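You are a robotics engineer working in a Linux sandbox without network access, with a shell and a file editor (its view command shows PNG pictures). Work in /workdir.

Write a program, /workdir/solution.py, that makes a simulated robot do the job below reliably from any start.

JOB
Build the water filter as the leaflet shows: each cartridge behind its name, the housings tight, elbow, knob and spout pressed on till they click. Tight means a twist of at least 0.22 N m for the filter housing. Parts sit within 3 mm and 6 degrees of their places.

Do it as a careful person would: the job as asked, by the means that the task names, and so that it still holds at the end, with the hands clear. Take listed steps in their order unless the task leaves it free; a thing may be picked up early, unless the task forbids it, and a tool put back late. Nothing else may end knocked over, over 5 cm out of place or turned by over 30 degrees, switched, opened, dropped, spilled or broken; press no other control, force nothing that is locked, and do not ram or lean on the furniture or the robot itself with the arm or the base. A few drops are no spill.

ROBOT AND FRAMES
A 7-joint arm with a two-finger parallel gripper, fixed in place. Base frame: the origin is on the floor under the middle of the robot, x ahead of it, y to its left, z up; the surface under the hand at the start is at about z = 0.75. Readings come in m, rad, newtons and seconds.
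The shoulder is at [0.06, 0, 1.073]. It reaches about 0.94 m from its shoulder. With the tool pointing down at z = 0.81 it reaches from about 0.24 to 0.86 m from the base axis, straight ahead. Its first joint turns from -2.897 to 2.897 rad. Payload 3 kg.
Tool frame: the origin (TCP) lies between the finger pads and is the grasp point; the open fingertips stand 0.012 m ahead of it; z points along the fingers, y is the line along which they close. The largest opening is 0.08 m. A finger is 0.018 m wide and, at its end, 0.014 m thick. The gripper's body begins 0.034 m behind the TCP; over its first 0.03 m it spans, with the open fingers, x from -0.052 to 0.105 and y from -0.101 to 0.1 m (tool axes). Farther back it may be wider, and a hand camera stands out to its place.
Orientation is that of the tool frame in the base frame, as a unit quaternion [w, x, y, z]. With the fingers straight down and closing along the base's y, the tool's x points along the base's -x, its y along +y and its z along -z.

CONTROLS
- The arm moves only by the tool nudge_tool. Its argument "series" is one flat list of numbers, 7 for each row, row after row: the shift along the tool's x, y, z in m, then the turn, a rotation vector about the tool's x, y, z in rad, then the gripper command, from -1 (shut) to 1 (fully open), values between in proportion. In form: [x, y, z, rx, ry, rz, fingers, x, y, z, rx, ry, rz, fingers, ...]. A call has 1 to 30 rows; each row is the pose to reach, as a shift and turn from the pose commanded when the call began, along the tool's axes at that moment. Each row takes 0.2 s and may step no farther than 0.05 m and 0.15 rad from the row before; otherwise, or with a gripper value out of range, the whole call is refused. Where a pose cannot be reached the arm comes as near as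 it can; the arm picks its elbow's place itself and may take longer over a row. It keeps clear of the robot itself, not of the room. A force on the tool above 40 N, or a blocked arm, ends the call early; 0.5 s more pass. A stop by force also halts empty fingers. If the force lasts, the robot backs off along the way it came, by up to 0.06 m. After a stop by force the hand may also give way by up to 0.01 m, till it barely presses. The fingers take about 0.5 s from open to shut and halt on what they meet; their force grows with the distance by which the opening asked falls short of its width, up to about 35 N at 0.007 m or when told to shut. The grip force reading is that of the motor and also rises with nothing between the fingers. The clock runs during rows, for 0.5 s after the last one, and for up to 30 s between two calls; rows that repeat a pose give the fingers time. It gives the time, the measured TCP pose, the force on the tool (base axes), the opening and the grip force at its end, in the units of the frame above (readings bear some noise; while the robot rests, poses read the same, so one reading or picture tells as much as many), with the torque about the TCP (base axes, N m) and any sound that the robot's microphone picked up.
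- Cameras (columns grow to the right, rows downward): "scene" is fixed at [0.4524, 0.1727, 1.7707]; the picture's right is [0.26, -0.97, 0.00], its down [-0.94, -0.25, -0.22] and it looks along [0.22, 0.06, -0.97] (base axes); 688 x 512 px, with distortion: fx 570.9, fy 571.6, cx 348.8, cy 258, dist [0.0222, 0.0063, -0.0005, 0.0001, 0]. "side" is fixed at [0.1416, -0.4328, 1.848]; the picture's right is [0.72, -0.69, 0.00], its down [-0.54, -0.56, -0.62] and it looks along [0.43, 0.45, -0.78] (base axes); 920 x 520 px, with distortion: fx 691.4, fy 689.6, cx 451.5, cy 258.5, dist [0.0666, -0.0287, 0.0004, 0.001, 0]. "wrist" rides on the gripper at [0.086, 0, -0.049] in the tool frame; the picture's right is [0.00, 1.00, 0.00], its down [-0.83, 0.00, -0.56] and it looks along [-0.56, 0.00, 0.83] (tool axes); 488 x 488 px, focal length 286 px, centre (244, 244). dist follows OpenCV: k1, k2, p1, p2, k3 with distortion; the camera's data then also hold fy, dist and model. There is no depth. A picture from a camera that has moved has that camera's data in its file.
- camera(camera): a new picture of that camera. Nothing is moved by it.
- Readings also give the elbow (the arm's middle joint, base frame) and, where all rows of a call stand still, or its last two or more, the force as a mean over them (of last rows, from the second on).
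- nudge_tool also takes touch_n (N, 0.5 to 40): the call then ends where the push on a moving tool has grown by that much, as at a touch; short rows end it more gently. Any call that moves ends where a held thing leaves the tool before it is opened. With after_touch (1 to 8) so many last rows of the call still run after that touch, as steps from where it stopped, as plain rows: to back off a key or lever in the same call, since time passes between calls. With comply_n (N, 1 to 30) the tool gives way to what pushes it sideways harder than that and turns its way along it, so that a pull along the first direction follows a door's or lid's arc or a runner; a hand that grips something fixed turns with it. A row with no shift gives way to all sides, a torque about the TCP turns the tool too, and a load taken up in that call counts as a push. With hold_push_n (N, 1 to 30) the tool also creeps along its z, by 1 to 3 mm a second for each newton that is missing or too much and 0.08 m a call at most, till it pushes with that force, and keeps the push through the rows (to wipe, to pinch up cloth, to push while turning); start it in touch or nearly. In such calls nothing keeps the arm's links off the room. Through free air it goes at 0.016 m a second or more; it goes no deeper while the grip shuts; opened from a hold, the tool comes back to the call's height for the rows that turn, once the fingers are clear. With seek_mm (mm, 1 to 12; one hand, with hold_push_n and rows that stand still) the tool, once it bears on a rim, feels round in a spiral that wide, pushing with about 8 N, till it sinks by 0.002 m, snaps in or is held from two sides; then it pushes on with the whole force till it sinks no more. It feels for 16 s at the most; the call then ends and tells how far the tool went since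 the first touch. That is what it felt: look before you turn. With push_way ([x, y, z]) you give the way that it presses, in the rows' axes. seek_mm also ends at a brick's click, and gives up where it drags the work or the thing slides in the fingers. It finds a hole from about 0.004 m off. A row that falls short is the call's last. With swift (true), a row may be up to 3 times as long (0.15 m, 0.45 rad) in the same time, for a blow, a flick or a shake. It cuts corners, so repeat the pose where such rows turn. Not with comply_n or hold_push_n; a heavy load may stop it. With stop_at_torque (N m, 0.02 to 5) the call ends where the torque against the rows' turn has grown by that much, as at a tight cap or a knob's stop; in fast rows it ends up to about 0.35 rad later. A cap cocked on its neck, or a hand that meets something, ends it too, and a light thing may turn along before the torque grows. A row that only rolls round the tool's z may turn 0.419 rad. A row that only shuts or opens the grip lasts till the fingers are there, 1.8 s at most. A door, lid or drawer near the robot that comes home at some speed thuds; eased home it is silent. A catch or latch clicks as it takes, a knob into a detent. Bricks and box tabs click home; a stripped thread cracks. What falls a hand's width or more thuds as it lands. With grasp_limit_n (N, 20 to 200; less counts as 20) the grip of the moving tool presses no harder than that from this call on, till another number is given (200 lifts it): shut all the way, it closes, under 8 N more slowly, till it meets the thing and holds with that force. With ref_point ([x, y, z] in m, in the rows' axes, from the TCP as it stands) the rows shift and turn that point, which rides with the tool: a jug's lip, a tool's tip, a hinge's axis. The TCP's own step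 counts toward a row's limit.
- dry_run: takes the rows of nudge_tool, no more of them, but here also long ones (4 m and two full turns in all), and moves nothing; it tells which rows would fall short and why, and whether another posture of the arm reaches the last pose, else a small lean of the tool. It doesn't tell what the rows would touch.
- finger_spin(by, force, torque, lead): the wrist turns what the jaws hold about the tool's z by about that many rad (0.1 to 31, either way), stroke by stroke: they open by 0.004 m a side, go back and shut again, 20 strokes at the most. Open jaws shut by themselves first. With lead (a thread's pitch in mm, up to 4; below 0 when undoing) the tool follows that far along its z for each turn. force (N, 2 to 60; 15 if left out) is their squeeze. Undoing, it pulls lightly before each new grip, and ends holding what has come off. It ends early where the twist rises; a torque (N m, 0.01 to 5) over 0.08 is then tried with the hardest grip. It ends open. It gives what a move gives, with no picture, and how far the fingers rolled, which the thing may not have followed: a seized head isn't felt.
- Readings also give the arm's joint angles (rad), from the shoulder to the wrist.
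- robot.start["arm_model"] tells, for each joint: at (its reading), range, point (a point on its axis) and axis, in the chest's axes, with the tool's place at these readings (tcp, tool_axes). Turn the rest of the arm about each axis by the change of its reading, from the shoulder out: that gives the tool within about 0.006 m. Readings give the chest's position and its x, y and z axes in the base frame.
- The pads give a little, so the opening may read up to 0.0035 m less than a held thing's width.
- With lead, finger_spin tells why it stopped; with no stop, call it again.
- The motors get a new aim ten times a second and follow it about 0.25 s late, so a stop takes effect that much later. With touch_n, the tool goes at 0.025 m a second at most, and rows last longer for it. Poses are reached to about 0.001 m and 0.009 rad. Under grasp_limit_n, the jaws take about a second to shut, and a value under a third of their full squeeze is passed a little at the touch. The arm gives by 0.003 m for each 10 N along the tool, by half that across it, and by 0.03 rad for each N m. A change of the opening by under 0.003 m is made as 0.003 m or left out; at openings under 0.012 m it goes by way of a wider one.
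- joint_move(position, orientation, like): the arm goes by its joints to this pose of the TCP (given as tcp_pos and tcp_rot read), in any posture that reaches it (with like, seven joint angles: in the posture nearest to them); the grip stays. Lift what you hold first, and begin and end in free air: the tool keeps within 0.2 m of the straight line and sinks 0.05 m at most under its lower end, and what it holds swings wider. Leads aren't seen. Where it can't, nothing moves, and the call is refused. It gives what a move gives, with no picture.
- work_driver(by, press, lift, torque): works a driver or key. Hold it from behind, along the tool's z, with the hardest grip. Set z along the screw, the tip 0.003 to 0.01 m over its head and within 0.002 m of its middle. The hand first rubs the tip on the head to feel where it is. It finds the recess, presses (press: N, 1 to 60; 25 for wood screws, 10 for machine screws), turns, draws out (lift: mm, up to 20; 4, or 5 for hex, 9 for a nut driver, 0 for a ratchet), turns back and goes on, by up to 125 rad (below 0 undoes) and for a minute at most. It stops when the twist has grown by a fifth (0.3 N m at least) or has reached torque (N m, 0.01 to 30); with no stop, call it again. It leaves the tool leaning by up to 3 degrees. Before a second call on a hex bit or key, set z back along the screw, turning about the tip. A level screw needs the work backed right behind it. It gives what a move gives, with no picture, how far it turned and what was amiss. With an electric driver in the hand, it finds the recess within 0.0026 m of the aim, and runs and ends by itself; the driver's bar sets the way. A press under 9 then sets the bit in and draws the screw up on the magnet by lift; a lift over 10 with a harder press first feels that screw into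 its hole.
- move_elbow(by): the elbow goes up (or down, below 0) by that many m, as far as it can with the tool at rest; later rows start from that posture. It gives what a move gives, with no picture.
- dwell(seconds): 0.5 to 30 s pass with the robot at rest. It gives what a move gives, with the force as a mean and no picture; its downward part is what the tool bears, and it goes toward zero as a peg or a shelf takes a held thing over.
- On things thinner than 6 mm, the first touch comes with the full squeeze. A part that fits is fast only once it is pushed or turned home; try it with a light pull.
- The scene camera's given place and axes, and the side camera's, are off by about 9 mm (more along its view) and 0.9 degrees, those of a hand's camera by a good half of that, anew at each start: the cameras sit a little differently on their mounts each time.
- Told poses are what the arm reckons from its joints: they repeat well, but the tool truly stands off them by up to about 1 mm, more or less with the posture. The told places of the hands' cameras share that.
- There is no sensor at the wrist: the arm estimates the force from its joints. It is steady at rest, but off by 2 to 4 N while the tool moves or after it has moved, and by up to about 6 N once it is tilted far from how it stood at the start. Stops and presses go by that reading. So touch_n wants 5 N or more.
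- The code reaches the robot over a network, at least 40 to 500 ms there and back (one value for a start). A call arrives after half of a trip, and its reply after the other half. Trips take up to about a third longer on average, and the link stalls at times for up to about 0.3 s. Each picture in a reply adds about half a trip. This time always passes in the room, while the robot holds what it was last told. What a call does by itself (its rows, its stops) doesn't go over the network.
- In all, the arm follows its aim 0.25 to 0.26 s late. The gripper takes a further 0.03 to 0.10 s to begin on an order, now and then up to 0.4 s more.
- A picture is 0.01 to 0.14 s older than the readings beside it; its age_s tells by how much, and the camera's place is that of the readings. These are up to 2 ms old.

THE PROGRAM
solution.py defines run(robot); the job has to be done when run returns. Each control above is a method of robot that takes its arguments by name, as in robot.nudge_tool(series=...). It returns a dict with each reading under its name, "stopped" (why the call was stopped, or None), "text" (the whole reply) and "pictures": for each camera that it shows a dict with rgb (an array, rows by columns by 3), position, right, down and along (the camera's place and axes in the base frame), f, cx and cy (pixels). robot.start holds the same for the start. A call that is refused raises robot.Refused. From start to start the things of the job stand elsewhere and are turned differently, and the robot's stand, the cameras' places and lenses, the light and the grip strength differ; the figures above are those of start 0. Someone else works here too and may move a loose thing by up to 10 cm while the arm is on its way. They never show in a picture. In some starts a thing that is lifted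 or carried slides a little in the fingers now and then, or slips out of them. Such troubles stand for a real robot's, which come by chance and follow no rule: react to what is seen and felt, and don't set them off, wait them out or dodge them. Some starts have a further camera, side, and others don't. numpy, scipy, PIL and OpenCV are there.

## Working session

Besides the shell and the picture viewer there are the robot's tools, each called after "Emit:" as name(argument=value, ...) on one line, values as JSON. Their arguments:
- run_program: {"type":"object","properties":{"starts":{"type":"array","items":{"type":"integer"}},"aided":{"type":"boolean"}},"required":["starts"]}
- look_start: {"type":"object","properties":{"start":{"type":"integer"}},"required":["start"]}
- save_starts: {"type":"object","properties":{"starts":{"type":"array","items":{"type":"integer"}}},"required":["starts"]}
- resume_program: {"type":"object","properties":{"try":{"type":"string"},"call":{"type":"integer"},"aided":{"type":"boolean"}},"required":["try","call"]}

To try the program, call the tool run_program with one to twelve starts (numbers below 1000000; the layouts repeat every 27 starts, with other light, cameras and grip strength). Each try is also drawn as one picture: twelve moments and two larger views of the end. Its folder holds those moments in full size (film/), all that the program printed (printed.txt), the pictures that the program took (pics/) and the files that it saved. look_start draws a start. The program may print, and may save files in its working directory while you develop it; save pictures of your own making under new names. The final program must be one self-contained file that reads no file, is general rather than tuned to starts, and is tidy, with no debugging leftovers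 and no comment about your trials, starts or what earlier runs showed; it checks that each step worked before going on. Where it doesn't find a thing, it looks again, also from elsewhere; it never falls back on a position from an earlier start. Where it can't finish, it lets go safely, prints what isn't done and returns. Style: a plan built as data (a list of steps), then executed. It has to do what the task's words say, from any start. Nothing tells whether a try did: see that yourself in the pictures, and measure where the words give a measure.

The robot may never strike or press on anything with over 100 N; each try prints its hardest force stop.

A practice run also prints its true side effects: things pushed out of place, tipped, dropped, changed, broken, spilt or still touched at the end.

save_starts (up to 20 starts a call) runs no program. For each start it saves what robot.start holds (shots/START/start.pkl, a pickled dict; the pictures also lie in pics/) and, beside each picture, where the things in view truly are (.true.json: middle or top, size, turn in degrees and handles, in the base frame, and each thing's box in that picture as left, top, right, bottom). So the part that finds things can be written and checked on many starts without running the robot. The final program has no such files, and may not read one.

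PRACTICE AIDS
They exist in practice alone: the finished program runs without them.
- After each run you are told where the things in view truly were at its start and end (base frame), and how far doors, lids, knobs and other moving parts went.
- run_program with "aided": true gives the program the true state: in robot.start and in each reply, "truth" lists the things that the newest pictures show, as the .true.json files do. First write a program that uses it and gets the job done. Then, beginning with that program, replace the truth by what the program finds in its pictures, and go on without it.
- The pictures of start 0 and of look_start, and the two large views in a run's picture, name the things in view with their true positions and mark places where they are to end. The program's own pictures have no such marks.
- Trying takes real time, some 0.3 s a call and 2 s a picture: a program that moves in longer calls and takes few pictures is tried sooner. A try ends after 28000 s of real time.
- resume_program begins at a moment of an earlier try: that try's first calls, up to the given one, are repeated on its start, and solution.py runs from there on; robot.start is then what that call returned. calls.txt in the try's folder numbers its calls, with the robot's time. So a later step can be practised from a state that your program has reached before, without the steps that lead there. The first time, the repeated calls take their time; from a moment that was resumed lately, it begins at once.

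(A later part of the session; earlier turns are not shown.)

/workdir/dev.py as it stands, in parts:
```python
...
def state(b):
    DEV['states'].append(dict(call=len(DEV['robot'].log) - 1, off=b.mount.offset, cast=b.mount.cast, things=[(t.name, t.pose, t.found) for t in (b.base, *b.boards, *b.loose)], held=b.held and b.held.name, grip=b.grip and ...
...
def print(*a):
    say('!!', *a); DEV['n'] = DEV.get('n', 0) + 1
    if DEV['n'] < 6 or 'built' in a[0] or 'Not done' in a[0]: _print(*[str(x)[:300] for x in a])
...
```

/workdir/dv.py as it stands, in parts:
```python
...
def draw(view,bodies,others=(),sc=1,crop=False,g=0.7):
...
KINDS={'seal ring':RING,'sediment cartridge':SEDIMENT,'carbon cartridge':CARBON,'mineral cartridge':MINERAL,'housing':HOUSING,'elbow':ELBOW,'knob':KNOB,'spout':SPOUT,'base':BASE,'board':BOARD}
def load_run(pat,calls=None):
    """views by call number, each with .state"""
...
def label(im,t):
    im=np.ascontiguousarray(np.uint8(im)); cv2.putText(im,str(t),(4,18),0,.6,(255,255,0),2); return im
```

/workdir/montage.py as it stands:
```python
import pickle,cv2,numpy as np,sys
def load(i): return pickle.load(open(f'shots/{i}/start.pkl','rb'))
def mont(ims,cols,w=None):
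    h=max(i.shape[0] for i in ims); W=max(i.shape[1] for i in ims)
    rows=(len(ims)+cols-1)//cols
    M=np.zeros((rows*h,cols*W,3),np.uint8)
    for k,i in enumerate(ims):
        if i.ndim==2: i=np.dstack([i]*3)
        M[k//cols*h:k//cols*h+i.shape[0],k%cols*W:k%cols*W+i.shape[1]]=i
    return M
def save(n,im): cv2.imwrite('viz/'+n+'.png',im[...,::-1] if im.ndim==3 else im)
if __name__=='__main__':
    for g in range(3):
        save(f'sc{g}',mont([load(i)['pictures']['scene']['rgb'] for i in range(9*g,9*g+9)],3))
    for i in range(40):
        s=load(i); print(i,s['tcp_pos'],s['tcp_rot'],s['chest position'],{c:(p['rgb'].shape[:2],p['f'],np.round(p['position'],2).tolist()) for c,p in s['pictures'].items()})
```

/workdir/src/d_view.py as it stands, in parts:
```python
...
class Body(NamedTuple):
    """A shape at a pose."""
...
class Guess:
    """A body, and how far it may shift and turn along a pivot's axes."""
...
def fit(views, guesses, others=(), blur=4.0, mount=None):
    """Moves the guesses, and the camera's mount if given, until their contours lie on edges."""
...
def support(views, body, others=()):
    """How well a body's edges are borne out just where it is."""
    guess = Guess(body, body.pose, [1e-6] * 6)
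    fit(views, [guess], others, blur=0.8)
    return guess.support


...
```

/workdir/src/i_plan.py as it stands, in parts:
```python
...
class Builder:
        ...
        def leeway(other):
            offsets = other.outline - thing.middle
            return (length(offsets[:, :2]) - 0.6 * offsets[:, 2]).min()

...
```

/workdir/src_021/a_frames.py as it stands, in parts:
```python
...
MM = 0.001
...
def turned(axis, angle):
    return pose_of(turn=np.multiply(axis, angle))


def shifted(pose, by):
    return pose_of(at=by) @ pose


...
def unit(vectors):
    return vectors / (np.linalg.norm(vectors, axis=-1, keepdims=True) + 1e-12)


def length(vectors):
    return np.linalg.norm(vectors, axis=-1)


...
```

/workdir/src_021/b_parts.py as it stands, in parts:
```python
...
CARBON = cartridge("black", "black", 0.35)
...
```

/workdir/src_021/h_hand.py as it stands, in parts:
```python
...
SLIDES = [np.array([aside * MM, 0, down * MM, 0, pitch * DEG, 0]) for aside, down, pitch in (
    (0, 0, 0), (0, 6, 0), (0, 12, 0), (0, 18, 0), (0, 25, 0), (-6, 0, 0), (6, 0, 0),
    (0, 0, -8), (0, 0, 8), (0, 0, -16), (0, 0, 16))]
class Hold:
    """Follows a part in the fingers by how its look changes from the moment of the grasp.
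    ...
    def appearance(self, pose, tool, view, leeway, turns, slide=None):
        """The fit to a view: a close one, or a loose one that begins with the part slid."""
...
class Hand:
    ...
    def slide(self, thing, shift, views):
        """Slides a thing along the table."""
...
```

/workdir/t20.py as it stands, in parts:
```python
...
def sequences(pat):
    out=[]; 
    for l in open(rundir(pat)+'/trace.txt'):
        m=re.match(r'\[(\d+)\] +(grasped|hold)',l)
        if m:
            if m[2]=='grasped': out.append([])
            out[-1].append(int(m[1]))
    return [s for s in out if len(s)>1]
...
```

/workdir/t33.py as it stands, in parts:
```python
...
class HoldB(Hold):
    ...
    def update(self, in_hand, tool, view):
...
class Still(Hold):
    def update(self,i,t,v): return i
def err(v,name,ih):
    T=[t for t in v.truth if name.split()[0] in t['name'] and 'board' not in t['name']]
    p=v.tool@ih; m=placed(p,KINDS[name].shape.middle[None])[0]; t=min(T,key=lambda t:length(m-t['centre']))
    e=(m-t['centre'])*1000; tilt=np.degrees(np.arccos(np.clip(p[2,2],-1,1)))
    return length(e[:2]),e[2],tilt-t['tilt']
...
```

```bash
cd /workdir && cat src/d_view.py
```

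```text
# ---------------------------------------------------------------------------------------------
# Pictures, and what a shape should look like in them
# ---------------------------------------------------------------------------------------------

class Body(NamedTuple):
    """A shape at a pose."""
    shape: Shape
    pose: np.ndarray


def skins(bodies):
    return np.vstack([np.empty((0, 3))] + [placed(pose, shape.skin) for shape, pose in bodies])


class Mount:
    """What is known of a camera's errors: its offset from the told pose, and the room's light."""

    def __init__(self):
        self.offset = np.eye(4)
        self.cast = np.zeros(2)

    def balance(self, views):
        """Takes the colour cast from the green boards."""
        hues = np.vstack([view.hues()[view.colours["green"] > 0.5] for view in views])
        if len(hues) > 500:
            self.cast = np.median(hues, 0) - [0, 0.19]
        for view in views:
            del view.colours


def soft(value, threshold, width):
    return 0.5 + 0.5 * np.tanh((value - threshold) / width)


class View:
    """One picture with its camera, its colours and its edges."""

    def __init__(self, picture, mount, fingers=()):
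        self.mount = mount
        self.told = pose_of(picture["position"], Rotation.from_matrix(
            np.c_[picture["right"], picture["down"], picture["along"]]).as_rotvec())
        self.focal = picture["f"]
        self.centre = np.array([picture["cx"], picture["cy"]]) - 0.5
        self.rgb = np.asarray(picture["rgb"], np.uint8)
        level = np.log(self.blurred(0.7) + 20)
        grey = level.mean(2, keepdims=True)
        self.tone = grey + 2 * (level - grey)
        self.fingers = fingers
        self.masked_for, self.mask = None, None

    def blurred(self, width):
        return cv2.GaussianBlur(np.float32(self.rgb), (0, 0), width)

    @property
    def open(self):
        """The part of the picture that the fingers and the border leave free."""
        if self.masked_for is not self.mount.offset:
            self.masked_for, self.mask = self.mount.offset, np.zeros(self.rgb.shape[:2], np.uint8)
            self.mask[3:-3, 3:-3] = 1
            for finger in self.fingers:
                outline = cv2.convexHull(self.project(finger).astype(np.int32))
                cv2.fillConvexPoly(self.mask, outline, 0)
                cv2.polylines(self.mask, [outline], True, 0, 7)
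        return self.mask

    def hues(self):
        """Red over blue, and green over both, as logarithms."""
        red, green, blue = cv2.split(np.log(self.blurred(1.0) + 5))
        return np.dstack([red - blue, green - (red + blue) / 2])

    def nearby(self, values, weights, reach):
        """The weighted mean of values about each pixel."""
        weights = np.float32(weights * self.open + 1e-4)
        sums = cv2.resize(np.dstack([values * weights, weights]), None, fx=0.125, fy=0.125,
                          interpolation=cv2.INTER_AREA)
        sums = (cv2.GaussianBlur(sums, (0, 0), reach / 8)
                + 0.02 * cv2.GaussianBlur(sums, (0, 0), reach / 2))
        return cv2.resize(sums[..., 0] / sums[..., 1], self.open.shape[::-1])

    @cached_property
    def colours(self):
        """For each named colour, how well each pixel agrees with it."""
        hues, smooth = self.hues(), self.blurred(1.0)
        warmth, greenness = cv2.split(hues - np.float32(self.mount.cast))
        glare = soft(smooth[..., 0], 243, 4)
        blue = soft(-warmth, 0.28, 0.12)
        green = soft(greenness, 0.12, 0.04) * soft(-warmth, -0.3, 0.1) * (1 - blue) * (1 - glare)
        wood = soft(warmth, 0.32, 0.03) * soft(-warmth, -0.6, 0.05) * soft(greenness, 0.02, 0.02)
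        excess = warmth - 0.41 * wood / (wood + green + 1e-6)
        shade = np.maximum(self.nearby(excess, wood + green, 24), -0.04)
        warm = np.maximum(soft(warmth - shade, 0.21, 0.06), glare * soft(hues[..., 0], 0.06, 0.03))
        red = soft(warmth, 0.19, 0.06) * soft(-greenness, 0.08, 0.05)
        orange = soft(warmth, 0.7, 0.2) * (1 - red) * soft(-greenness, -0.22, 0.05)
        grit = warm * (1 - red) * (1 - green)
        wood = grit * (1 - soft(warmth - shade, 0.66, 0.1))
        grey = (1 - blue) * (1 - warm) * (1 - green) * (1 - red)
        brightness = np.log(smooth.mean(2) + 5)
        pale = soft(brightness - self.nearby(brightness, green + wood, 16), 0.27, 0.15)
        backdrop = np.log(cv2.medianBlur(np.uint8(smooth), 41) + np.float32(5))
        contrast = abs(np.log(smooth + 5) - backdrop).max(2)
        striking = soft(contrast, 0.2, 0.08) * (1 - blue) * (1 - red)
        colours = {"blue": blue, "green": green, "red": red, "orange": orange, "grit": grit,
                   "wood": wood, "grey": grey, "white": grey * (0.4 + 0.6 * pale),
                   "black": grey * (1 - 0.9 * pale), "chrome": np.maximum(0.7 * grey, striking)}
        return {name: np.float16(colour) for name, colour in colours.items()}

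    @cached_property
    def grain(self):
        """The edges as complex numbers: their strength, and twice their direction."""
        rise = cv2.Sobel(self.tone, -1, 1, 0) / 8 + 1j * cv2.Sobel(self.tone, -1, 0, 1) / 8
        grain = -(rise ** 2).sum(2) / ((abs(rise) ** 2).sum(2) + 0.06 ** 2)
        return ndimage.gaussian_filter(grain, 0.7).astype(np.complex64)

    @property
    def camera(self):
        return self.told @ self.mount.offset

    @property
    def eye(self):
        return self.camera[:3, 3]

    def project(self, points):
        camera = self.camera
        local = (points - camera[:3, 3]) @ camera[:3, :3]
        return self.centre + self.focal * local[..., :2] / np.maximum(local[..., 2:], 1e-3)

    def onto_level(self, pixels, height):
        rays = np.c_[(pixels - self.centre) / self.focal, np.ones(len(pixels))]
        rays = rays @ self.camera[:3, :3].T
        return self.eye + rays * (height - self.eye[2]) / np.minimum(rays[:, 2:], -1e-3)

    def index(self, pixels):
        """Where pixels lie in a flattened picture; those outside it go to its closed border."""
        rows, columns = self.rgb.shape[:2]
        return (np.clip(pixels[..., 1] + 0.5, 0, rows - 1).astype(np.int32) * columns
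                + np.clip(pixels[..., 0] + 0.5, 0, columns - 1).astype(np.int32))

    def cover(self, points):
        """Which pixels are taken up by surfaces, given as dense points."""
        covered = np.zeros(self.rgb.shape[:2], np.uint8)
        covered.ravel()[self.index(self.project(points))] = 1
        return cv2.morphologyEx(covered, cv2.MORPH_CLOSE, np.ones((5, 5), np.uint8))

    def shows(self, points):
        return self.open.ravel()[self.index(self.project(points))] > 0

    def takes_in(self, body):
        """Whether some of the body shows from near enough to be of use."""
        points = placed(body.pose, some(body.shape.skin, 30))
        return (self.shows(points) & (length(points - self.eye) < 0.56)).any()

    def directions(self, points, tangents):
        """Pixels of points, and the picture's unit vectors along their tangents."""
        pixels = self.project(points)
        return pixels, unit(self.project(points + 1e-4 * tangents) - pixels)


def contour(body, eye):
    """Points and tangents of a body's rims and of its sides as seen from the eye."""
    shape = body.shape
    centres, axes, radii = shape.sides[:, :3], shape.sides[:, 3:6], shape.sides[:, 6:]
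    toward = placed(np.linalg.inv(body.pose), eye[None]) - centres
    toward -= (toward * axes).sum(1, keepdims=True) * axes
    near = np.minimum(radii / (length(toward)[:, None] + 1e-9), 1)
    toward = unit(toward)
    aside = np.cross(axes, toward) * np.sqrt(1 - near ** 2)
    points = np.vstack([shape.rims[:, :3], centres + radii * (near * toward + aside),
                        centres + radii * (near * toward - aside)])
    tangents = np.vstack([shape.rims[:, 3:], axes, axes])
    return placed(body.pose, points), tangents @ body.pose[:3, :3].T


def hidden(points, eye, bodies):
    """Which points lie behind or inside the bodies."""
    covered = np.zeros(len(points), bool)
    sight = eye - points
    for shape, pose in bodies:
        middle = placed(pose, shape.middle[None])
        near = length(np.cross(middle - points, unit(sight))) < shape.size
        near &= ~covered
        if not near.any():
            continue
        start, way = (points[near] - pose[:3, 3]) @ pose[:3, :3], sight[near] @ pose[:3, :3] + 1e-9
        ends, axes, spans, radii = (shape.solids[:, :3], shape.solids[:, 3:6],
                                    shape.solids[:, 6], shape.solids[:, 7] - 0.3 * MM)
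        along, climb = start @ axes.T - (ends * axes).sum(1), way @ axes.T + 1e-12
        a = (way ** 2).sum(1)[:, None] - climb ** 2 + 1e-12
        b = (start * way).sum(1)[:, None] - way @ ends.T - along * climb
        c = ((start[:, None] - ends) ** 2).sum(2) - along ** 2 - radii ** 2
        root = np.sqrt(np.maximum(b * b - a * c, 0))
        low, high = (0.1 * MM - along) / climb, (spans - 0.1 * MM - along) / climb
        enter = np.maximum((-b - root) / a, np.minimum(low, high))
        leave = np.minimum((-b + root) / a, np.maximum(low, high))
        hit = (np.minimum(leave, 1) > np.maximum(enter, 0)).any(1)
        if shape.slab is not None:
            corner = shape.slab - 0.035 * shape.slab[2]
            low, high = (corner * [-1, -1, 0] - start) / way, (corner - start) / way
            hit |= np.maximum(low, high).min(1) > np.maximum(np.minimum(low, high).max(1), 0)
        covered[near] = hit
    return covered


# ---------------------------------------------------------------------------------------------
# Fitting shapes to edges
# ---------------------------------------------------------------------------------------------

class Guess:
    """A body, and how far it may shift and turn along a pivot's axes."""

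    def __init__(self, body, pivot, doubt):
        self.start, self.pivot, self.doubt = body, pivot, np.array(doubt, float)
        self.change = np.zeros(6)
        self.support = 0.0

    @property
    def pose(self):
        change = pose_of(self.change[:3], self.change[3:])
        return self.pivot @ change @ between(self.pivot, self.start.pose)

    @property
    def body(self):
        return Body(self.start.shape, self.pose)


def edges_across(view, pixels, along, steps):
    """How surely there is an edge at each step across each contour point."""
    across = along[:, ::-1] * [-1, 1]
    line = pixels[:, None] + steps[:, None] * across[:, None]

    def tone(aside):
        return cv2.remap(view.tone, np.float32(line + aside[:, None]), None, cv2.INTER_LINEAR,
                         borderMode=cv2.BORDER_REPLICATE)

    rise = sum(tone(k * along + 0.6 * across) - tone(k * along - 0.6 * across)
               for k in (-1.2, 0, 1.2))
    strength = length(rise) / 3
    peak = np.zeros_like(strength)
    peak[:, 1:-1] = (strength[:, 1:-1] >= strength[:, :-2]) & (strength[:, 1:-1] > strength[:, 2:])
    return peak * strength ** 2 / (strength ** 2 + 0.08 ** 2)


def fit(views, guesses, others=(), blur=4.0, mount=None):
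    """Moves the guesses, and the camera's mount if given, until their contours lie on edges."""
    doubts = [guess.doubt for guess in guesses] + [[6 * MM] * 3 + [0.7 * DEG] * 3] * bool(mount)
    stiffness = np.concatenate(doubts) ** -2.0
    for blur in [b for b in (8, 6, 4, 3, 2, 1.5, 1, 0.8, 0.8) if b <= blur]:
        steps = np.arange(-3 * blur - 1, 3 * blur + 1.01, 0.25)
        moving = [guess.body for guess in guesses]
        slopes, edges, owners = [], [], []
        for view in views:
            for number, (guess, body) in enumerate(zip(guesses, moving)):
                if not view.takes_in(body):
                    continue
                points, tangents = contour(body, view.eye)
                keep = view.shows(points)
                keep[keep] = ~hidden(points[keep], view.eye, [*others, *moving])
                if not keep.any():
                    continue
                points, camera = points[keep], view.camera
                pixels, along = view.directions(points, tangents[keep])
                local, across = (points - view.eye) @ camera[:3, :3], along[:, ::-1] * [-1, 1]
                pull = np.c_[across, -(across * local[:, :2]).sum(1) / local[:, 2]]
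                pull *= view.focal / local[:, 2:]
                own = pull @ camera[:3, :3].T @ guess.pivot[:3, :3]
                lever = (points - guess.pivot[:3, 3]) @ guess.pivot[:3, :3] - guess.change[:3]
                slope = np.zeros((len(points), len(stiffness)))
                slope[:, 6 * number:6 * number + 6] = np.c_[own, np.cross(lever, own)]
                if mount:
                    slope[:, -6:] = -np.c_[pull, np.cross(local, pull)]
                slopes.append(slope)
                edges.append(edges_across(view, pixels, along, steps))
                owners.append(np.full(len(points), number))
        if not slopes:
            return
        slopes, edges, owners = map(np.concatenate, (slopes, edges, owners))
        state = np.concatenate([guess.change for guess in guesses] + (
            [mount.offset[:3, 3], turn_of(mount.offset)] if mount else []))
        step = np.zeros(len(state))
        for _ in range(10):
            weights = edges * np.exp(-0.5 * ((steps - (slopes @ step)[:, None]) / blur) ** 2)
            total = weights.sum(1)
            trust = total / (total + 0.15)
            weighted = slopes.T * trust / (2 * blur ** 2)
            certainty = weighted @ slopes + np.diag(stiffness)
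            step = np.linalg.solve(certainty, weighted @ (weights @ steps / (total + 1e-9))
                                   - stiffness * state)
        state += step
        for number, guess in enumerate(guesses):
            guess.change, mine = state[6 * number:6 * number + 6], owners == number
            guess.support = float(np.minimum(total[mine], 1).mean()) if mine.any() else 0.0
        if mount:
            mount.offset = pose_of(state[-6:-3], state[-3:])


def support(views, body, others=()):
    """How well a body's edges are borne out just where it is."""
    guess = Guess(body, body.pose, [1e-6] * 6)
    fit(views, [guess], others, blur=0.8)
    return guess.support


def colouring(views, body, others):
    """How well a body's colours are borne out where nothing hides it."""
    coat, names, scores = placed(body.pose, body.shape.coat), body.shape.coat_colour, [0.0]
    for view in views:
        before = coat + 2 * MM * unit(view.eye - coat)
        plain = view.shows(coat) & ~hidden(before, view.eye, [body, *others])
        pixels = view.index(view.project(coat[plain]))
        scores += [view.colours[name].flat[pixel] for name, pixel in zip(names[plain], pixels)]
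    return np.mean(scores)
```

```bash
cd /workdir && export OMP_NUM_THREADS=1 && cat > t47.py <<'E'
from dv import *
V=load_run('025_start109',[242,247,250,252])
v0=V[242]; ih=np.linalg.inv(v0.state['grip'][0])
h=Hold(CARBON,ih,v0.tool,v0); print('clarity',h.clarity)
ims=[label(draw(v0,[Body(CARBON.shape,v0.tool@ih)],sc=1,g=.6),242)]
for c in (247,250,252):
    v=V[c]; pose=v.tool@ih@np.linalg.inv(h.bias)
    likely=(0.03+np.array([0,2*length(unit(v.tool[:3,3]-v.eye)[:2])**6]))*MM
    print(c,mm(likely) if 0 else likely*1000,'still',support([v],Body(CARBON.shape,pose)))
    for s in SLIDES[:5]:
        g=h.appearance(pose,v.tool,v,likely,h.TURNS,s); g2=h.appearance(pose,v.tool,v,(3*MM,2*MM),h.TURNS,s)
        print('  ',s[2]*1000,round(g.support,2),np.round(g.change[:3]*1000,1),np.round(np.degrees(g.change[3:]),1),'|',round(g2.support,2),np.round(g2.change[:3]*1000,1))
    ims.append(label(draw(v,[Body(CARBON.shape,shifted(pose,-0.021*Z))],sc=1,g=.6),c))
save('m',mont(ims,2))
E
python t47.py
```

```text
clarity 0.5827480997512205
247 [0.03  0.975] still 0.3607096572416415
   0.0 0.39 [ 0.  -0.3  1.2] [ 0.3 -1.6  0.1] | 0.44 [-3.6 -0.1  4.2]
   6.0 0.46 [ 0.  -0.5  4.3] [-1.2 -5.  -0.1] | 0.45 [-0.9 -0.1  4.8]
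   12.0 0.46 [-0.  -0.3  4.4] [-1.1 -6.1 -0.2] | 0.43 [ 1.4 -0.6 11.5]
   18.000000000000004 0.44 [-0.  -0.3 10.6] [ -0.4 -11.2  -0.1] | 0.54 [-0.1 -0.4 18.9]
   25.0 0.46 [ 0.   0.1 13.3] [ -1.1 -13.9  -0.6] | 0.6 [ 3.6 -1.1 17.2]
250 [0.03  0.978] still 0.3458636148307055
   0.0 0.49 [ 0.  -0.1 -1.1] [ 1.2 -5.5  0.3] | 0.43 [-1.9  0.2  1.8]
   6.0 0.44 [ 0.  -0.4  3.9] [ 0.9 -6.   0.3] | 0.43 [-0.6 -0.3  4.7]
   12.0 0.45 [-0.  -0.3  4.5] [ 0.1 -5.2  0.1] | 0.47 [ 1.7 -0.4 11.2]
   18.000000000000004 0.47 [ 0.  -0.2 11. ] [ -0.5 -10.6  -0.2] | 0.64 [ 0.1 -1.  20.8]
   25.0 0.48 [ 0.  -0.5 12.9] [ -0.7 -14.1  -0.3] | 0.64 [ 1.3 -1.  21.3]
252 [0.03  0.946] still 0.3424731692410549
   0.0 0.44 [-0.   0.3 -0.2] [ 0.8 -3.3  0. ] | 0.43 [-3.9  0.2  2.7]
   6.0 0.46 [ 0.  -0.3  3.2] [ 1.  -5.8  0.3] | 0.47 [-0.7 -0.   4.1]
   12.0 0.44 [-0.   0.1  4.1] [ 0.5 -2.  -0. ] | 0.47 [ 2.1 -0.9 10.1]
   18.000000000000004 0.46 [ 0.  -0.4  9.8] [ -0.5 -10.7  -0.1] | 0.62 [-0.3 -0.8 20.6]
   25.0 0.49 [ 0.  -0.3 12.2] [ -0.3 -14.1  -0.1] | 0.56 [ 1.1 -1.  20.9]
```

View /workdir/viz/m.png

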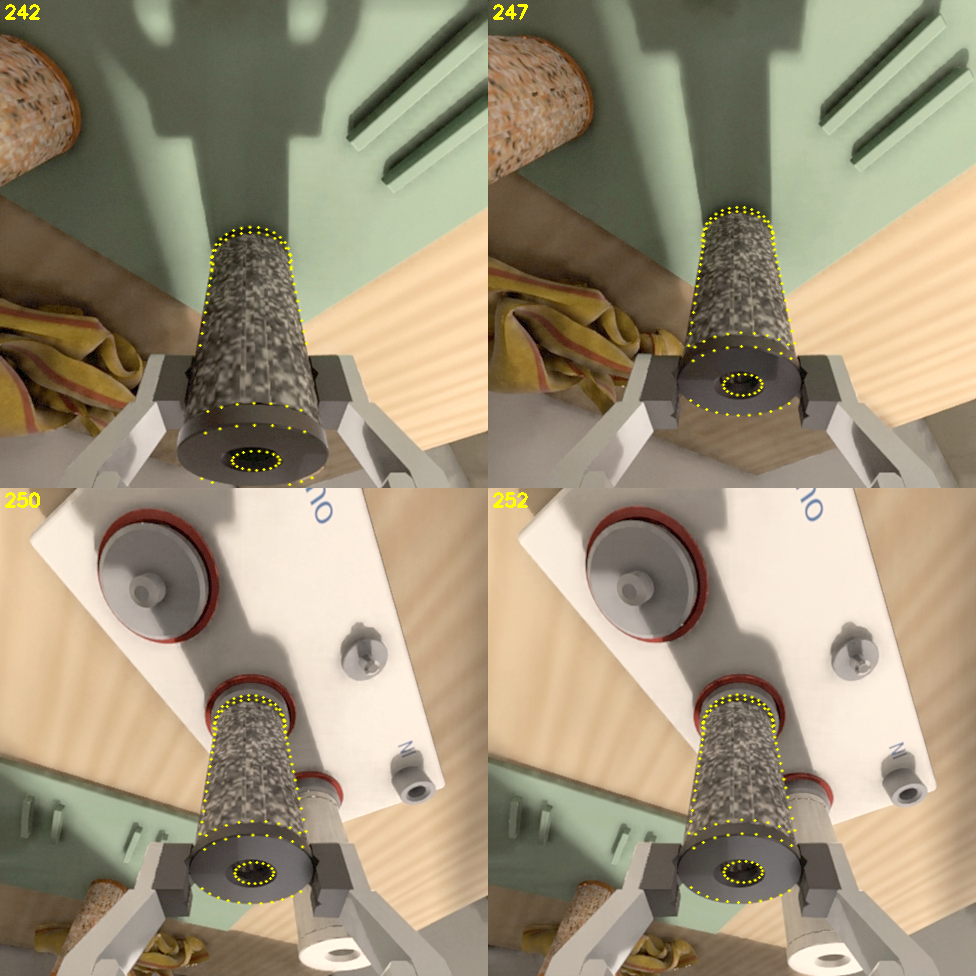

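```bash
cd /workdir && grep -l "Hold(" t*.py; for f in $(grep -l "Hold(" t*.py | tail -4); do echo "== $f"; cat $f; done; ls runs/*/states.pkl
```

```text
t20.py
t37.py
t39.py
t40.py
t47.py
== t37.py
from dv import *
import json
from PIL import Image
def load(p,w,mount):
    j=json.load(open(p+'.json')); j['rgb']=np.array(Image.open(p+'.png').convert('RGB'))
    r,d,a=map(np.array,(j['right'],j['down'],j['along']))
    x=unit(-0.83*d-0.56*a); z=unit(-0.56*d+0.83*a); R=np.c_[x,r,z]
    tool=np.eye(4); tool[:3,:3]=Rotation.from_matrix(R).as_matrix(); tool[:3,3]=np.array(j['position'])-tool[:3,:3]@CAMERA
    v=View(j,mount,np.split(finger_points(tool[None],w)[0],2)); v.tool=tool; return v
m=Mount()
a=load('runs/020_start107/pics/315_wrist',.039,m); b=load('runs/020_start107/pics/317_wrist',.039,m)
print(a.tool,b.tool,np.degrees(length(lean_and_spin(a.tool)[0])))
pose=pose_of((*a.tool[:2,3],TABLE+0.008))
g=Guess(Body(MINERAL.shape,pose),pose,[4*MM,4*MM,1*MM,1e-3,1e-3,1e-3]); fit([a],[g],blur=8); print(g.pose[:3,3],g.support)
inh=between(a.tool,g.pose); h=Hold(MINERAL,inh,a.tool,a); print('clar',h.clarity)
new=h.update(inh,b.tool,b); print('moved',(b.tool@new-b.tool@inh)[:3,3]*1000)
for dz in range(0,30,2):
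    p=shifted(b.tool@inh,-dz*MM*Z); print(dz,round(support([b],Body(MINERAL.shape,p)),2), round(h.appearance(p,b.tool,b,(1*MM,1*MM),Hold.TURNS).support,2))
#save('m',mont([draw(a,[g.body]),draw(b,[Body(MINERAL.shape,b.tool@new)]),draw(b,[g.body])],3))
print('tcp slide',length((new@np.linalg.inv(inh))[:3,3])*1000)
== t39.py
from t33 import *
import dv
NEW=list(dv.SLIDES); OLD=NEW[:3]+NEW[5:]
for d in sorted(sum((glob.glob('runs/'+p) for p in sys.argv[1:]),[])):
    pat=d[5:]
    if not os.path.exists(d+'/states.pkl'): continue
    S=[s[:5] for s in sequences(pat)]; V=load_run(pat,[c for s in S for c in s]); n=0
    for s in S:
        v0=V[s[0]]; name=v0.held.name; ih0=np.linalg.inv(v0.state['grip'][0]); rows=[]; first=[]
        for L in (OLD,NEW):
            dv.SLIDES=L
            h=Hold(KINDS[name],ih0,v0.tool,v0); ih=ih0; row=[]
            for c in s[1:]:
                ih=h.update(ih,V[c].tool,V[c]); row.append(err(V[c],name,ih))
                if c==s[1]: first.append(length((ih@np.linalg.inv(ih0))[:3,3])*1000)
            rows.append(row)
        rows=np.array(rows); n+=1
        if max(first)>4 or abs(rows[0]-rows[1]).max()>.3: print(pat,name,s,'first',np.round(first,1),'\n  old',rows[0].round(1).tolist(),'\n  new',rows[1].round(1).tolist(),flush=True)
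    print(pat,n,flush=True)
== t40.py
from t33 import *
R=[]
for d in sorted(sum((glob.glob('runs/'+p) for p in sys.argv[1:]),[])):
    pat=d[5:]
    if not os.path.exists(d+'/states.pkl'): continue
    S=[s[:2] for s in sequences(pat)]; V=load_run(pat,[c for s in S for c in s]); n=0
    for s in S:
        v0,v=V[s[0]],V[s[1]]; name=v0.held.name; ih0=np.linalg.inv(v0.state['grip'][0])
        if name=='base' or s[1]-s[0]>2: continue
        h=Hold(KINDS[name],ih0,v0.tool,v0); out=[]
        for tool in (v.tool,v0.tool):
            g=h.appearance(tool@ih0@np.linalg.inv(h.bias),v.tool,v,(1*MM,1.5*MM),h.TURNS/2); out.append(g.support)
        R.append((out[1]-out[0],pat,name,s,round(h.clarity,2),np.round(out,2)))
        if pat=='019_start58' and s[1]==283: save('m',mont([draw(v0,[Body(h.shape,v0.tool@ih0@np.linalg.inv(h.bias))]),draw(v,[g.body]),draw(v,[])],3))
R.sort(key=lambda r:-r[0]); print(len(R))
for r in R[:12]: print(*r[1:])
== t47.py
from dv import *
V=load_run('025_start109',[242,247,250,252])
v0=V[242]; ih=np.linalg.inv(v0.state['grip'][0])
h=Hold(CARBON,ih,v0.tool,v0); print('clarity',h.clarity)
ims=[label(draw(v0,[Body(CARBON.shape,v0.tool@ih)],sc=1,g=.6),242)]
for c in (247,250,252):
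    v=V[c]; pose=v.tool@ih@np.linalg.inv(h.bias)
    likely=(0.03+np.array([0,2*length(unit(v.tool[:3,3]-v.eye)[:2])**6]))*MM
    print(c,mm(likely) if 0 else likely*1000,'still',support([v],Body(CARBON.shape,pose)))
    for s in SLIDES[:5]:
        g=h.appearance(pose,v.tool,v,likely,h.TURNS,s); g2=h.appearance(pose,v.tool,v,(3*MM,2*MM),h.TURNS,s)
        print('  ',s[2]*1000,round(g.support,2),np.round(g.change[:3]*1000,1),np.round(np.degrees(g.change[3:]),1),'|',round(g2.support,2),np.round(g2.change[:3]*1000,1))
    ims.append(label(draw(v,[Body(CARBON.shape,shifted(pose,-0.021*Z))],sc=1,g=.6),c))
save('m',mont(ims,2))
runs/014_start1/states.pkl
runs/014_start6/states.pkl
runs/015_start1/states.pkl
runs/015_start6/states.pkl
runs/016_start0/states.pkl
runs/016_start10/states.pkl
runs/016_start13/states.pkl
runs/016_start14/states.pkl
runs/016_start16/states.pkl
runs/016_start2/states.pkl
runs/016_start20/states.pkl
runs/016_start7/states.pkl
runs/016_start8/states.pkl
runs/017_start23/states.pkl
runs/017_start27/states.pkl
runs/017_start30/states.pkl
runs/017_start31/states.pkl
runs/017_start32/states.pkl
runs/017_start34/states.pkl
runs/017_start36/states.pkl
runs/017_start37/states.pkl
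runs/018_start56/states.pkl
runs/018_start57/states.pkl
runs/018_start58/states.pkl
runs/018_start59/states.pkl
runs/018_start61/states.pkl
runs/018_start64/states.pkl
runs/018_start67/states.pkl
runs/018_start68/states.pkl
runs/018_start74/states.pkl
runs/019_start101/states.pkl
runs/019_start58/states.pkl
runs/019_start66/states.pkl
runs/019_start70/states.pkl
runs/019_start76/states.pkl
runs/019_start79/states.pkl
runs/019_start83/states.pkl
runs/019_start84/states.pkl
runs/019_start88/states.pkl
runs/025_start107/states.pkl
runs/025_start109/states.pkl
```

```bash
cd /workdir && cat t33.py; cat sub.py
```

```text
from t20 import *
class HoldB(Hold):
    GAIN=0.08; TIGHT=0.4*MM
    def appearance(self, pose, tool, view, leeway, slide=None, turns=True):
        angles=np.array([2,3,3])*DEG
        if not turns: angles=np.minimum(angles,self.TIGHT/length(placed(between(tool,pose),self.shape.outline)).max())
        guess = Guess(Body(self.shape, pose), tool @ turned(Y, self.downward),[leeway[0], 0.5 * MM, leeway[1], *angles])
        if slide is not None:
            guess.change, guess.doubt = slide, guess.doubt * [1, 1, 2, 1, 3, 1]
        fit([view], [guess], blur=2 if slide is None else 6)
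        return guess
    def update(self, in_hand, tool, view):
        swing, self.downward = self.downward_in(tool) - self.downward, self.downward_in(tool)
        across_sight = length(unit(tool[:3, 3] - view.eye)[:2])
        likely = (0.03 + np.array([np.sin(swing) ** 2, 2 * across_sight ** 6])) * MM
        pose = tool @ in_hand @ np.linalg.inv(self.bias)
        best = self.appearance(pose, tool, view, likely, turns=False)
        rival = self.appearance(pose, tool, view, likely)
        if rival.support>best.support+self.GAIN: best=rival
        for leeway, gain in ((likely, 0.1), ((3 * MM, 2 * MM), 0.3)):
            if best.support < self.clarity - gain:
                rival = max((self.appearance(pose, tool, view, leeway, slide) for slide in SLIDES), key=lambda guess: guess.support)
                if rival.support > best.support + gain:
                    best = rival
        if best.support < support([view], Body(self.shape, pose)) + 0.15:
            return in_hand
        return between(tool, best.pose @ self.bias)
class HoldC(HoldB): GAIN=0.15
class Still(Hold):
    def update(self,i,t,v): return i
def err(v,name,ih):
    T=[t for t in v.truth if name.split()[0] in t['name'] and 'board' not in t['name']]
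    p=v.tool@ih; m=placed(p,KINDS[name].shape.middle[None])[0]; t=min(T,key=lambda t:length(m-t['centre']))
    e=(m-t['centre'])*1000; tilt=np.degrees(np.arccos(np.clip(p[2,2],-1,1)))
    return length(e[:2]),e[2],tilt-t['tilt']
if __name__=='__main__':
  R=[]
  for d in sorted(sum((glob.glob('runs/'+p) for p in sys.argv[2:]),[])):
    pat=d[5:]
    if not os.path.exists(d+'/states.pkl'): continue
    S=[s[:7] for s in sequences(pat)]; V=load_run(pat,[c for s in S for c in s])
    for s in S:
        v0=V[s[0]]; name=v0.held.name; ih0=np.linalg.inv(v0.state['grip'][0]); rows=[]
        for H in (Still,Hold,Hold):
            h=H(KINDS[name],ih0,v0.tool,v0); ih=ih0; row=[]
            for c in s[1:]:
                ih=h.update(ih,V[c].tool,V[c]); row.append(err(V[c],name,ih))
            rows.append(row)
        R.append((pat,name,s,np.array(rows),v0.state['grip'][1]))
  pickle.dump(R,open(sys.argv[1],'wb'))
def sub(path, *pairs):
    path='/workdir/src/'+path if '/' not in path else path
    s=open(path).read()
    for a,b in pairs:
        assert s.count(a)==1, (path,a,s.count(a))
        s=s.replace(a,b)
    open(path,'w').write(s)
def cut(path, first, last, new):
    path='/workdir/src/'+path if '/' not in path else path
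    s=open(path).read(); a=s.index(first); b=s.index(last,a) if last else len(s)
    open(path,'w').write(s[:a]+new+s[b:])
```

```bash
cd /workdir && export OMP_NUM_THREADS=1 && cat > t48.py <<'E'
from t33 import *
import dv
class HoldN(Hold):
    def appearance(self, pose, tool, view, leeway, turns, slide=None):
        pivot = tool @ turned(Y, self.downward)
        if slide is not None:
            pose = shifted(pose, slide[2] * pivot[:3, 2])
        guess = Guess(Body(self.shape, pose), pivot, [leeway[0], 0.5 * MM, leeway[1], *turns])
        if slide is not None:
            guess.change, guess.doubt = slide * [1,1,0,1,1,1], guess.doubt * [1, 1, 2, 1, 3, 1]
        fit([view], [guess], blur=2 if slide is None else 6)
        return guess
for d in sorted(sum((glob.glob('runs/'+p) for p in sys.argv[1:]),[])):
    pat=d[5:]
    if not os.path.exists(d+'/states.pkl'): continue
    S=[s[:5] for s in sequences(pat)]; V=load_run(pat,[c for s in S for c in s]); n=0
    for s in S:
        v0=V[s[0]]; name=v0.held.name; ih0=np.linalg.inv(v0.state['grip'][0]); rows=[]; first=[]
        if len(s)<2 or not v0.truth: continue
        try:
          for H in (Hold,HoldN):
            h=H(KINDS[name],ih0,v0.tool,v0); ih=ih0; row=[]
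            for c in s[1:]:
                ih=h.update(ih,V[c].tool,V[c]); row.append(err(V[c],name,ih))
            rows.append(row)
        except ValueError: continue
        rows=np.array(rows); n+=1
        if abs(rows[0]-rows[1]).max()>.3: print(pat,name,s,'\n  old',rows[0].round(1).tolist(),'\n  new',rows[1].round(1).tolist(),flush=True)
    print(pat,n,end='; ',flush=True)
E
(timeout 560 python t48.py '025*' '019*' '016*' > o1.txt 2>&1 &) ; timeout 560 python t48.py '018*' '017*' > o2.txt 2>&1; sleep 5; cat o1.txt o2.txt
```

```text
016_start0 elbow [88, 90, 94, 97] 
  old [[2.0, 0.2, -0.7], [0.7, -1.2, 3.0], [0.7, -0.3, 3.0]] 
  new [[2.0, 0.2, -0.7], [1.0, -1.1, 3.6], [0.9, -0.2, 3.7]]
016_start0 3; 016_start10 knob [147, 149, 154, 157] 
  old [[0.4, 0.0, 0.3], [0.5, -0.4, -2.3], [0.7, -0.3, -1.6]] 
  new [[0.4, 0.0, 0.3], [0.9, -5.1, 7.9], [0.7, -5.0, 8.5]]
016_start10 5; 016_start13 knob [144, 146, 151, 153] 
  old [[0.6, -2.0, 1.1], [0.5, 0.6, -1.8], [1.6, -2.5, -0.5]] 
  new [[6.0, -15.1, 17.1], [5.8, -18.5, 14.5], [6.2, -18.5, 15.5]]
016_start13 3; 016_start14 knob [183, 185, 190, 193] 
  old [[0.7, -0.2, 0.1], [1.1, -1.1, -0.1], [1.3, -0.5, -1.7]] 
  new [[0.7, -0.2, 0.1], [1.1, -1.1, -0.1], [1.4, -0.4, -2.3]]
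016_start14 8; 016_start16 elbow [55, 57, 61, 64] 
  old [[0.5, -0.5, 0.6], [1.0, 0.0, -0.8], [1.3, 0.5, 1.3]] 
  new [[0.5, -0.5, 0.6], [0.9, 0.0, -1.3], [1.2, 0.4, -1.2]]
016_start16 5; 016_start2 spout [173, 175, 179, 182] 
  old [[1.3, -2.4, -0.2], [1.8, -2.6, 1.3], [1.9, -2.3, -0.1]] 
  new [[1.3, -2.4, -0.2], [1.7, -2.7, 1.2], [1.8, -1.1, -0.3]]
016_start2 2; 016_start20 16; 016_start7 1; 016_start8 4; 019_start101 14; 019_start58 housing [281, 283] 
  old [[2.1, 18.9, 1.8]] 
  new [[1.0, -1.2, 1.4]]
019_start58 15; 019_start66 14; 019_start70 14; 019_start76 19; 019_start79 13; 019_start83 13; 019_start84 13; 019_start88 13; 025_start107 carbon cartridge [261, 266] 
  old [[2.2, 20.4, 0.4]] 
  new [[2.2, -0.2, 0.5]]
017_start23 14; 017_start27 spout [478, 480, 483, 486] 
  old [[1.8, -1.4, -0.4], [1.9, -2.0, 0.7], [1.6, -2.7, 0.5]] 
  new [[1.8, -1.4, -0.4], [1.5, -1.6, 0.4], [1.3, -2.4, 0.1]]
017_start27 13; 017_start30 1; 017_start31 4; 017_start32 23; 017_start34 11; 017_start36 12; 017_start37 knob [436, 438, 443, 446] 
  old [[0.3, 0.8, 0.6], [0.7, -0.7, -1.1], [1.2, -0.9, -1.4]] 
  new [[0.3, 0.8, 0.6], [1.1, -4.5, 1.5], [0.7, -4.6, 1.9]]
017_start37 spout [477, 479, 483, 485, 492] 
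  old [[0.6, -1.6, -1.2], [0.3, -1.3, -0.9], [0.0, -1.7, 0.6], [2.8, -3.1, 3.1]] 
  new [[0.6, -1.6, -1.2], [0.3, -1.3, -0.9], [0.0, -1.7, 0.6], [4.7, -16.9, -1.7]]
017_start37 14; 018_start56 1; 018_start57 2; 018_start58 10; 018_start59 15; 018_start61 1; 018_start64 17; 018_start67 14; 018_start68 knob [517, 519, 524, 527] 
  old [[0.2, -0.9, 0.6], [0.8, -0.2, 2.7], [1.0, -1.1, -2.1]] 
  new [[0.2, -0.9, 0.6], [0.7, -12.1, 3.1], [0.9, -13.0, -3.8]]
018_start68 15; 018_start74 2; 
```

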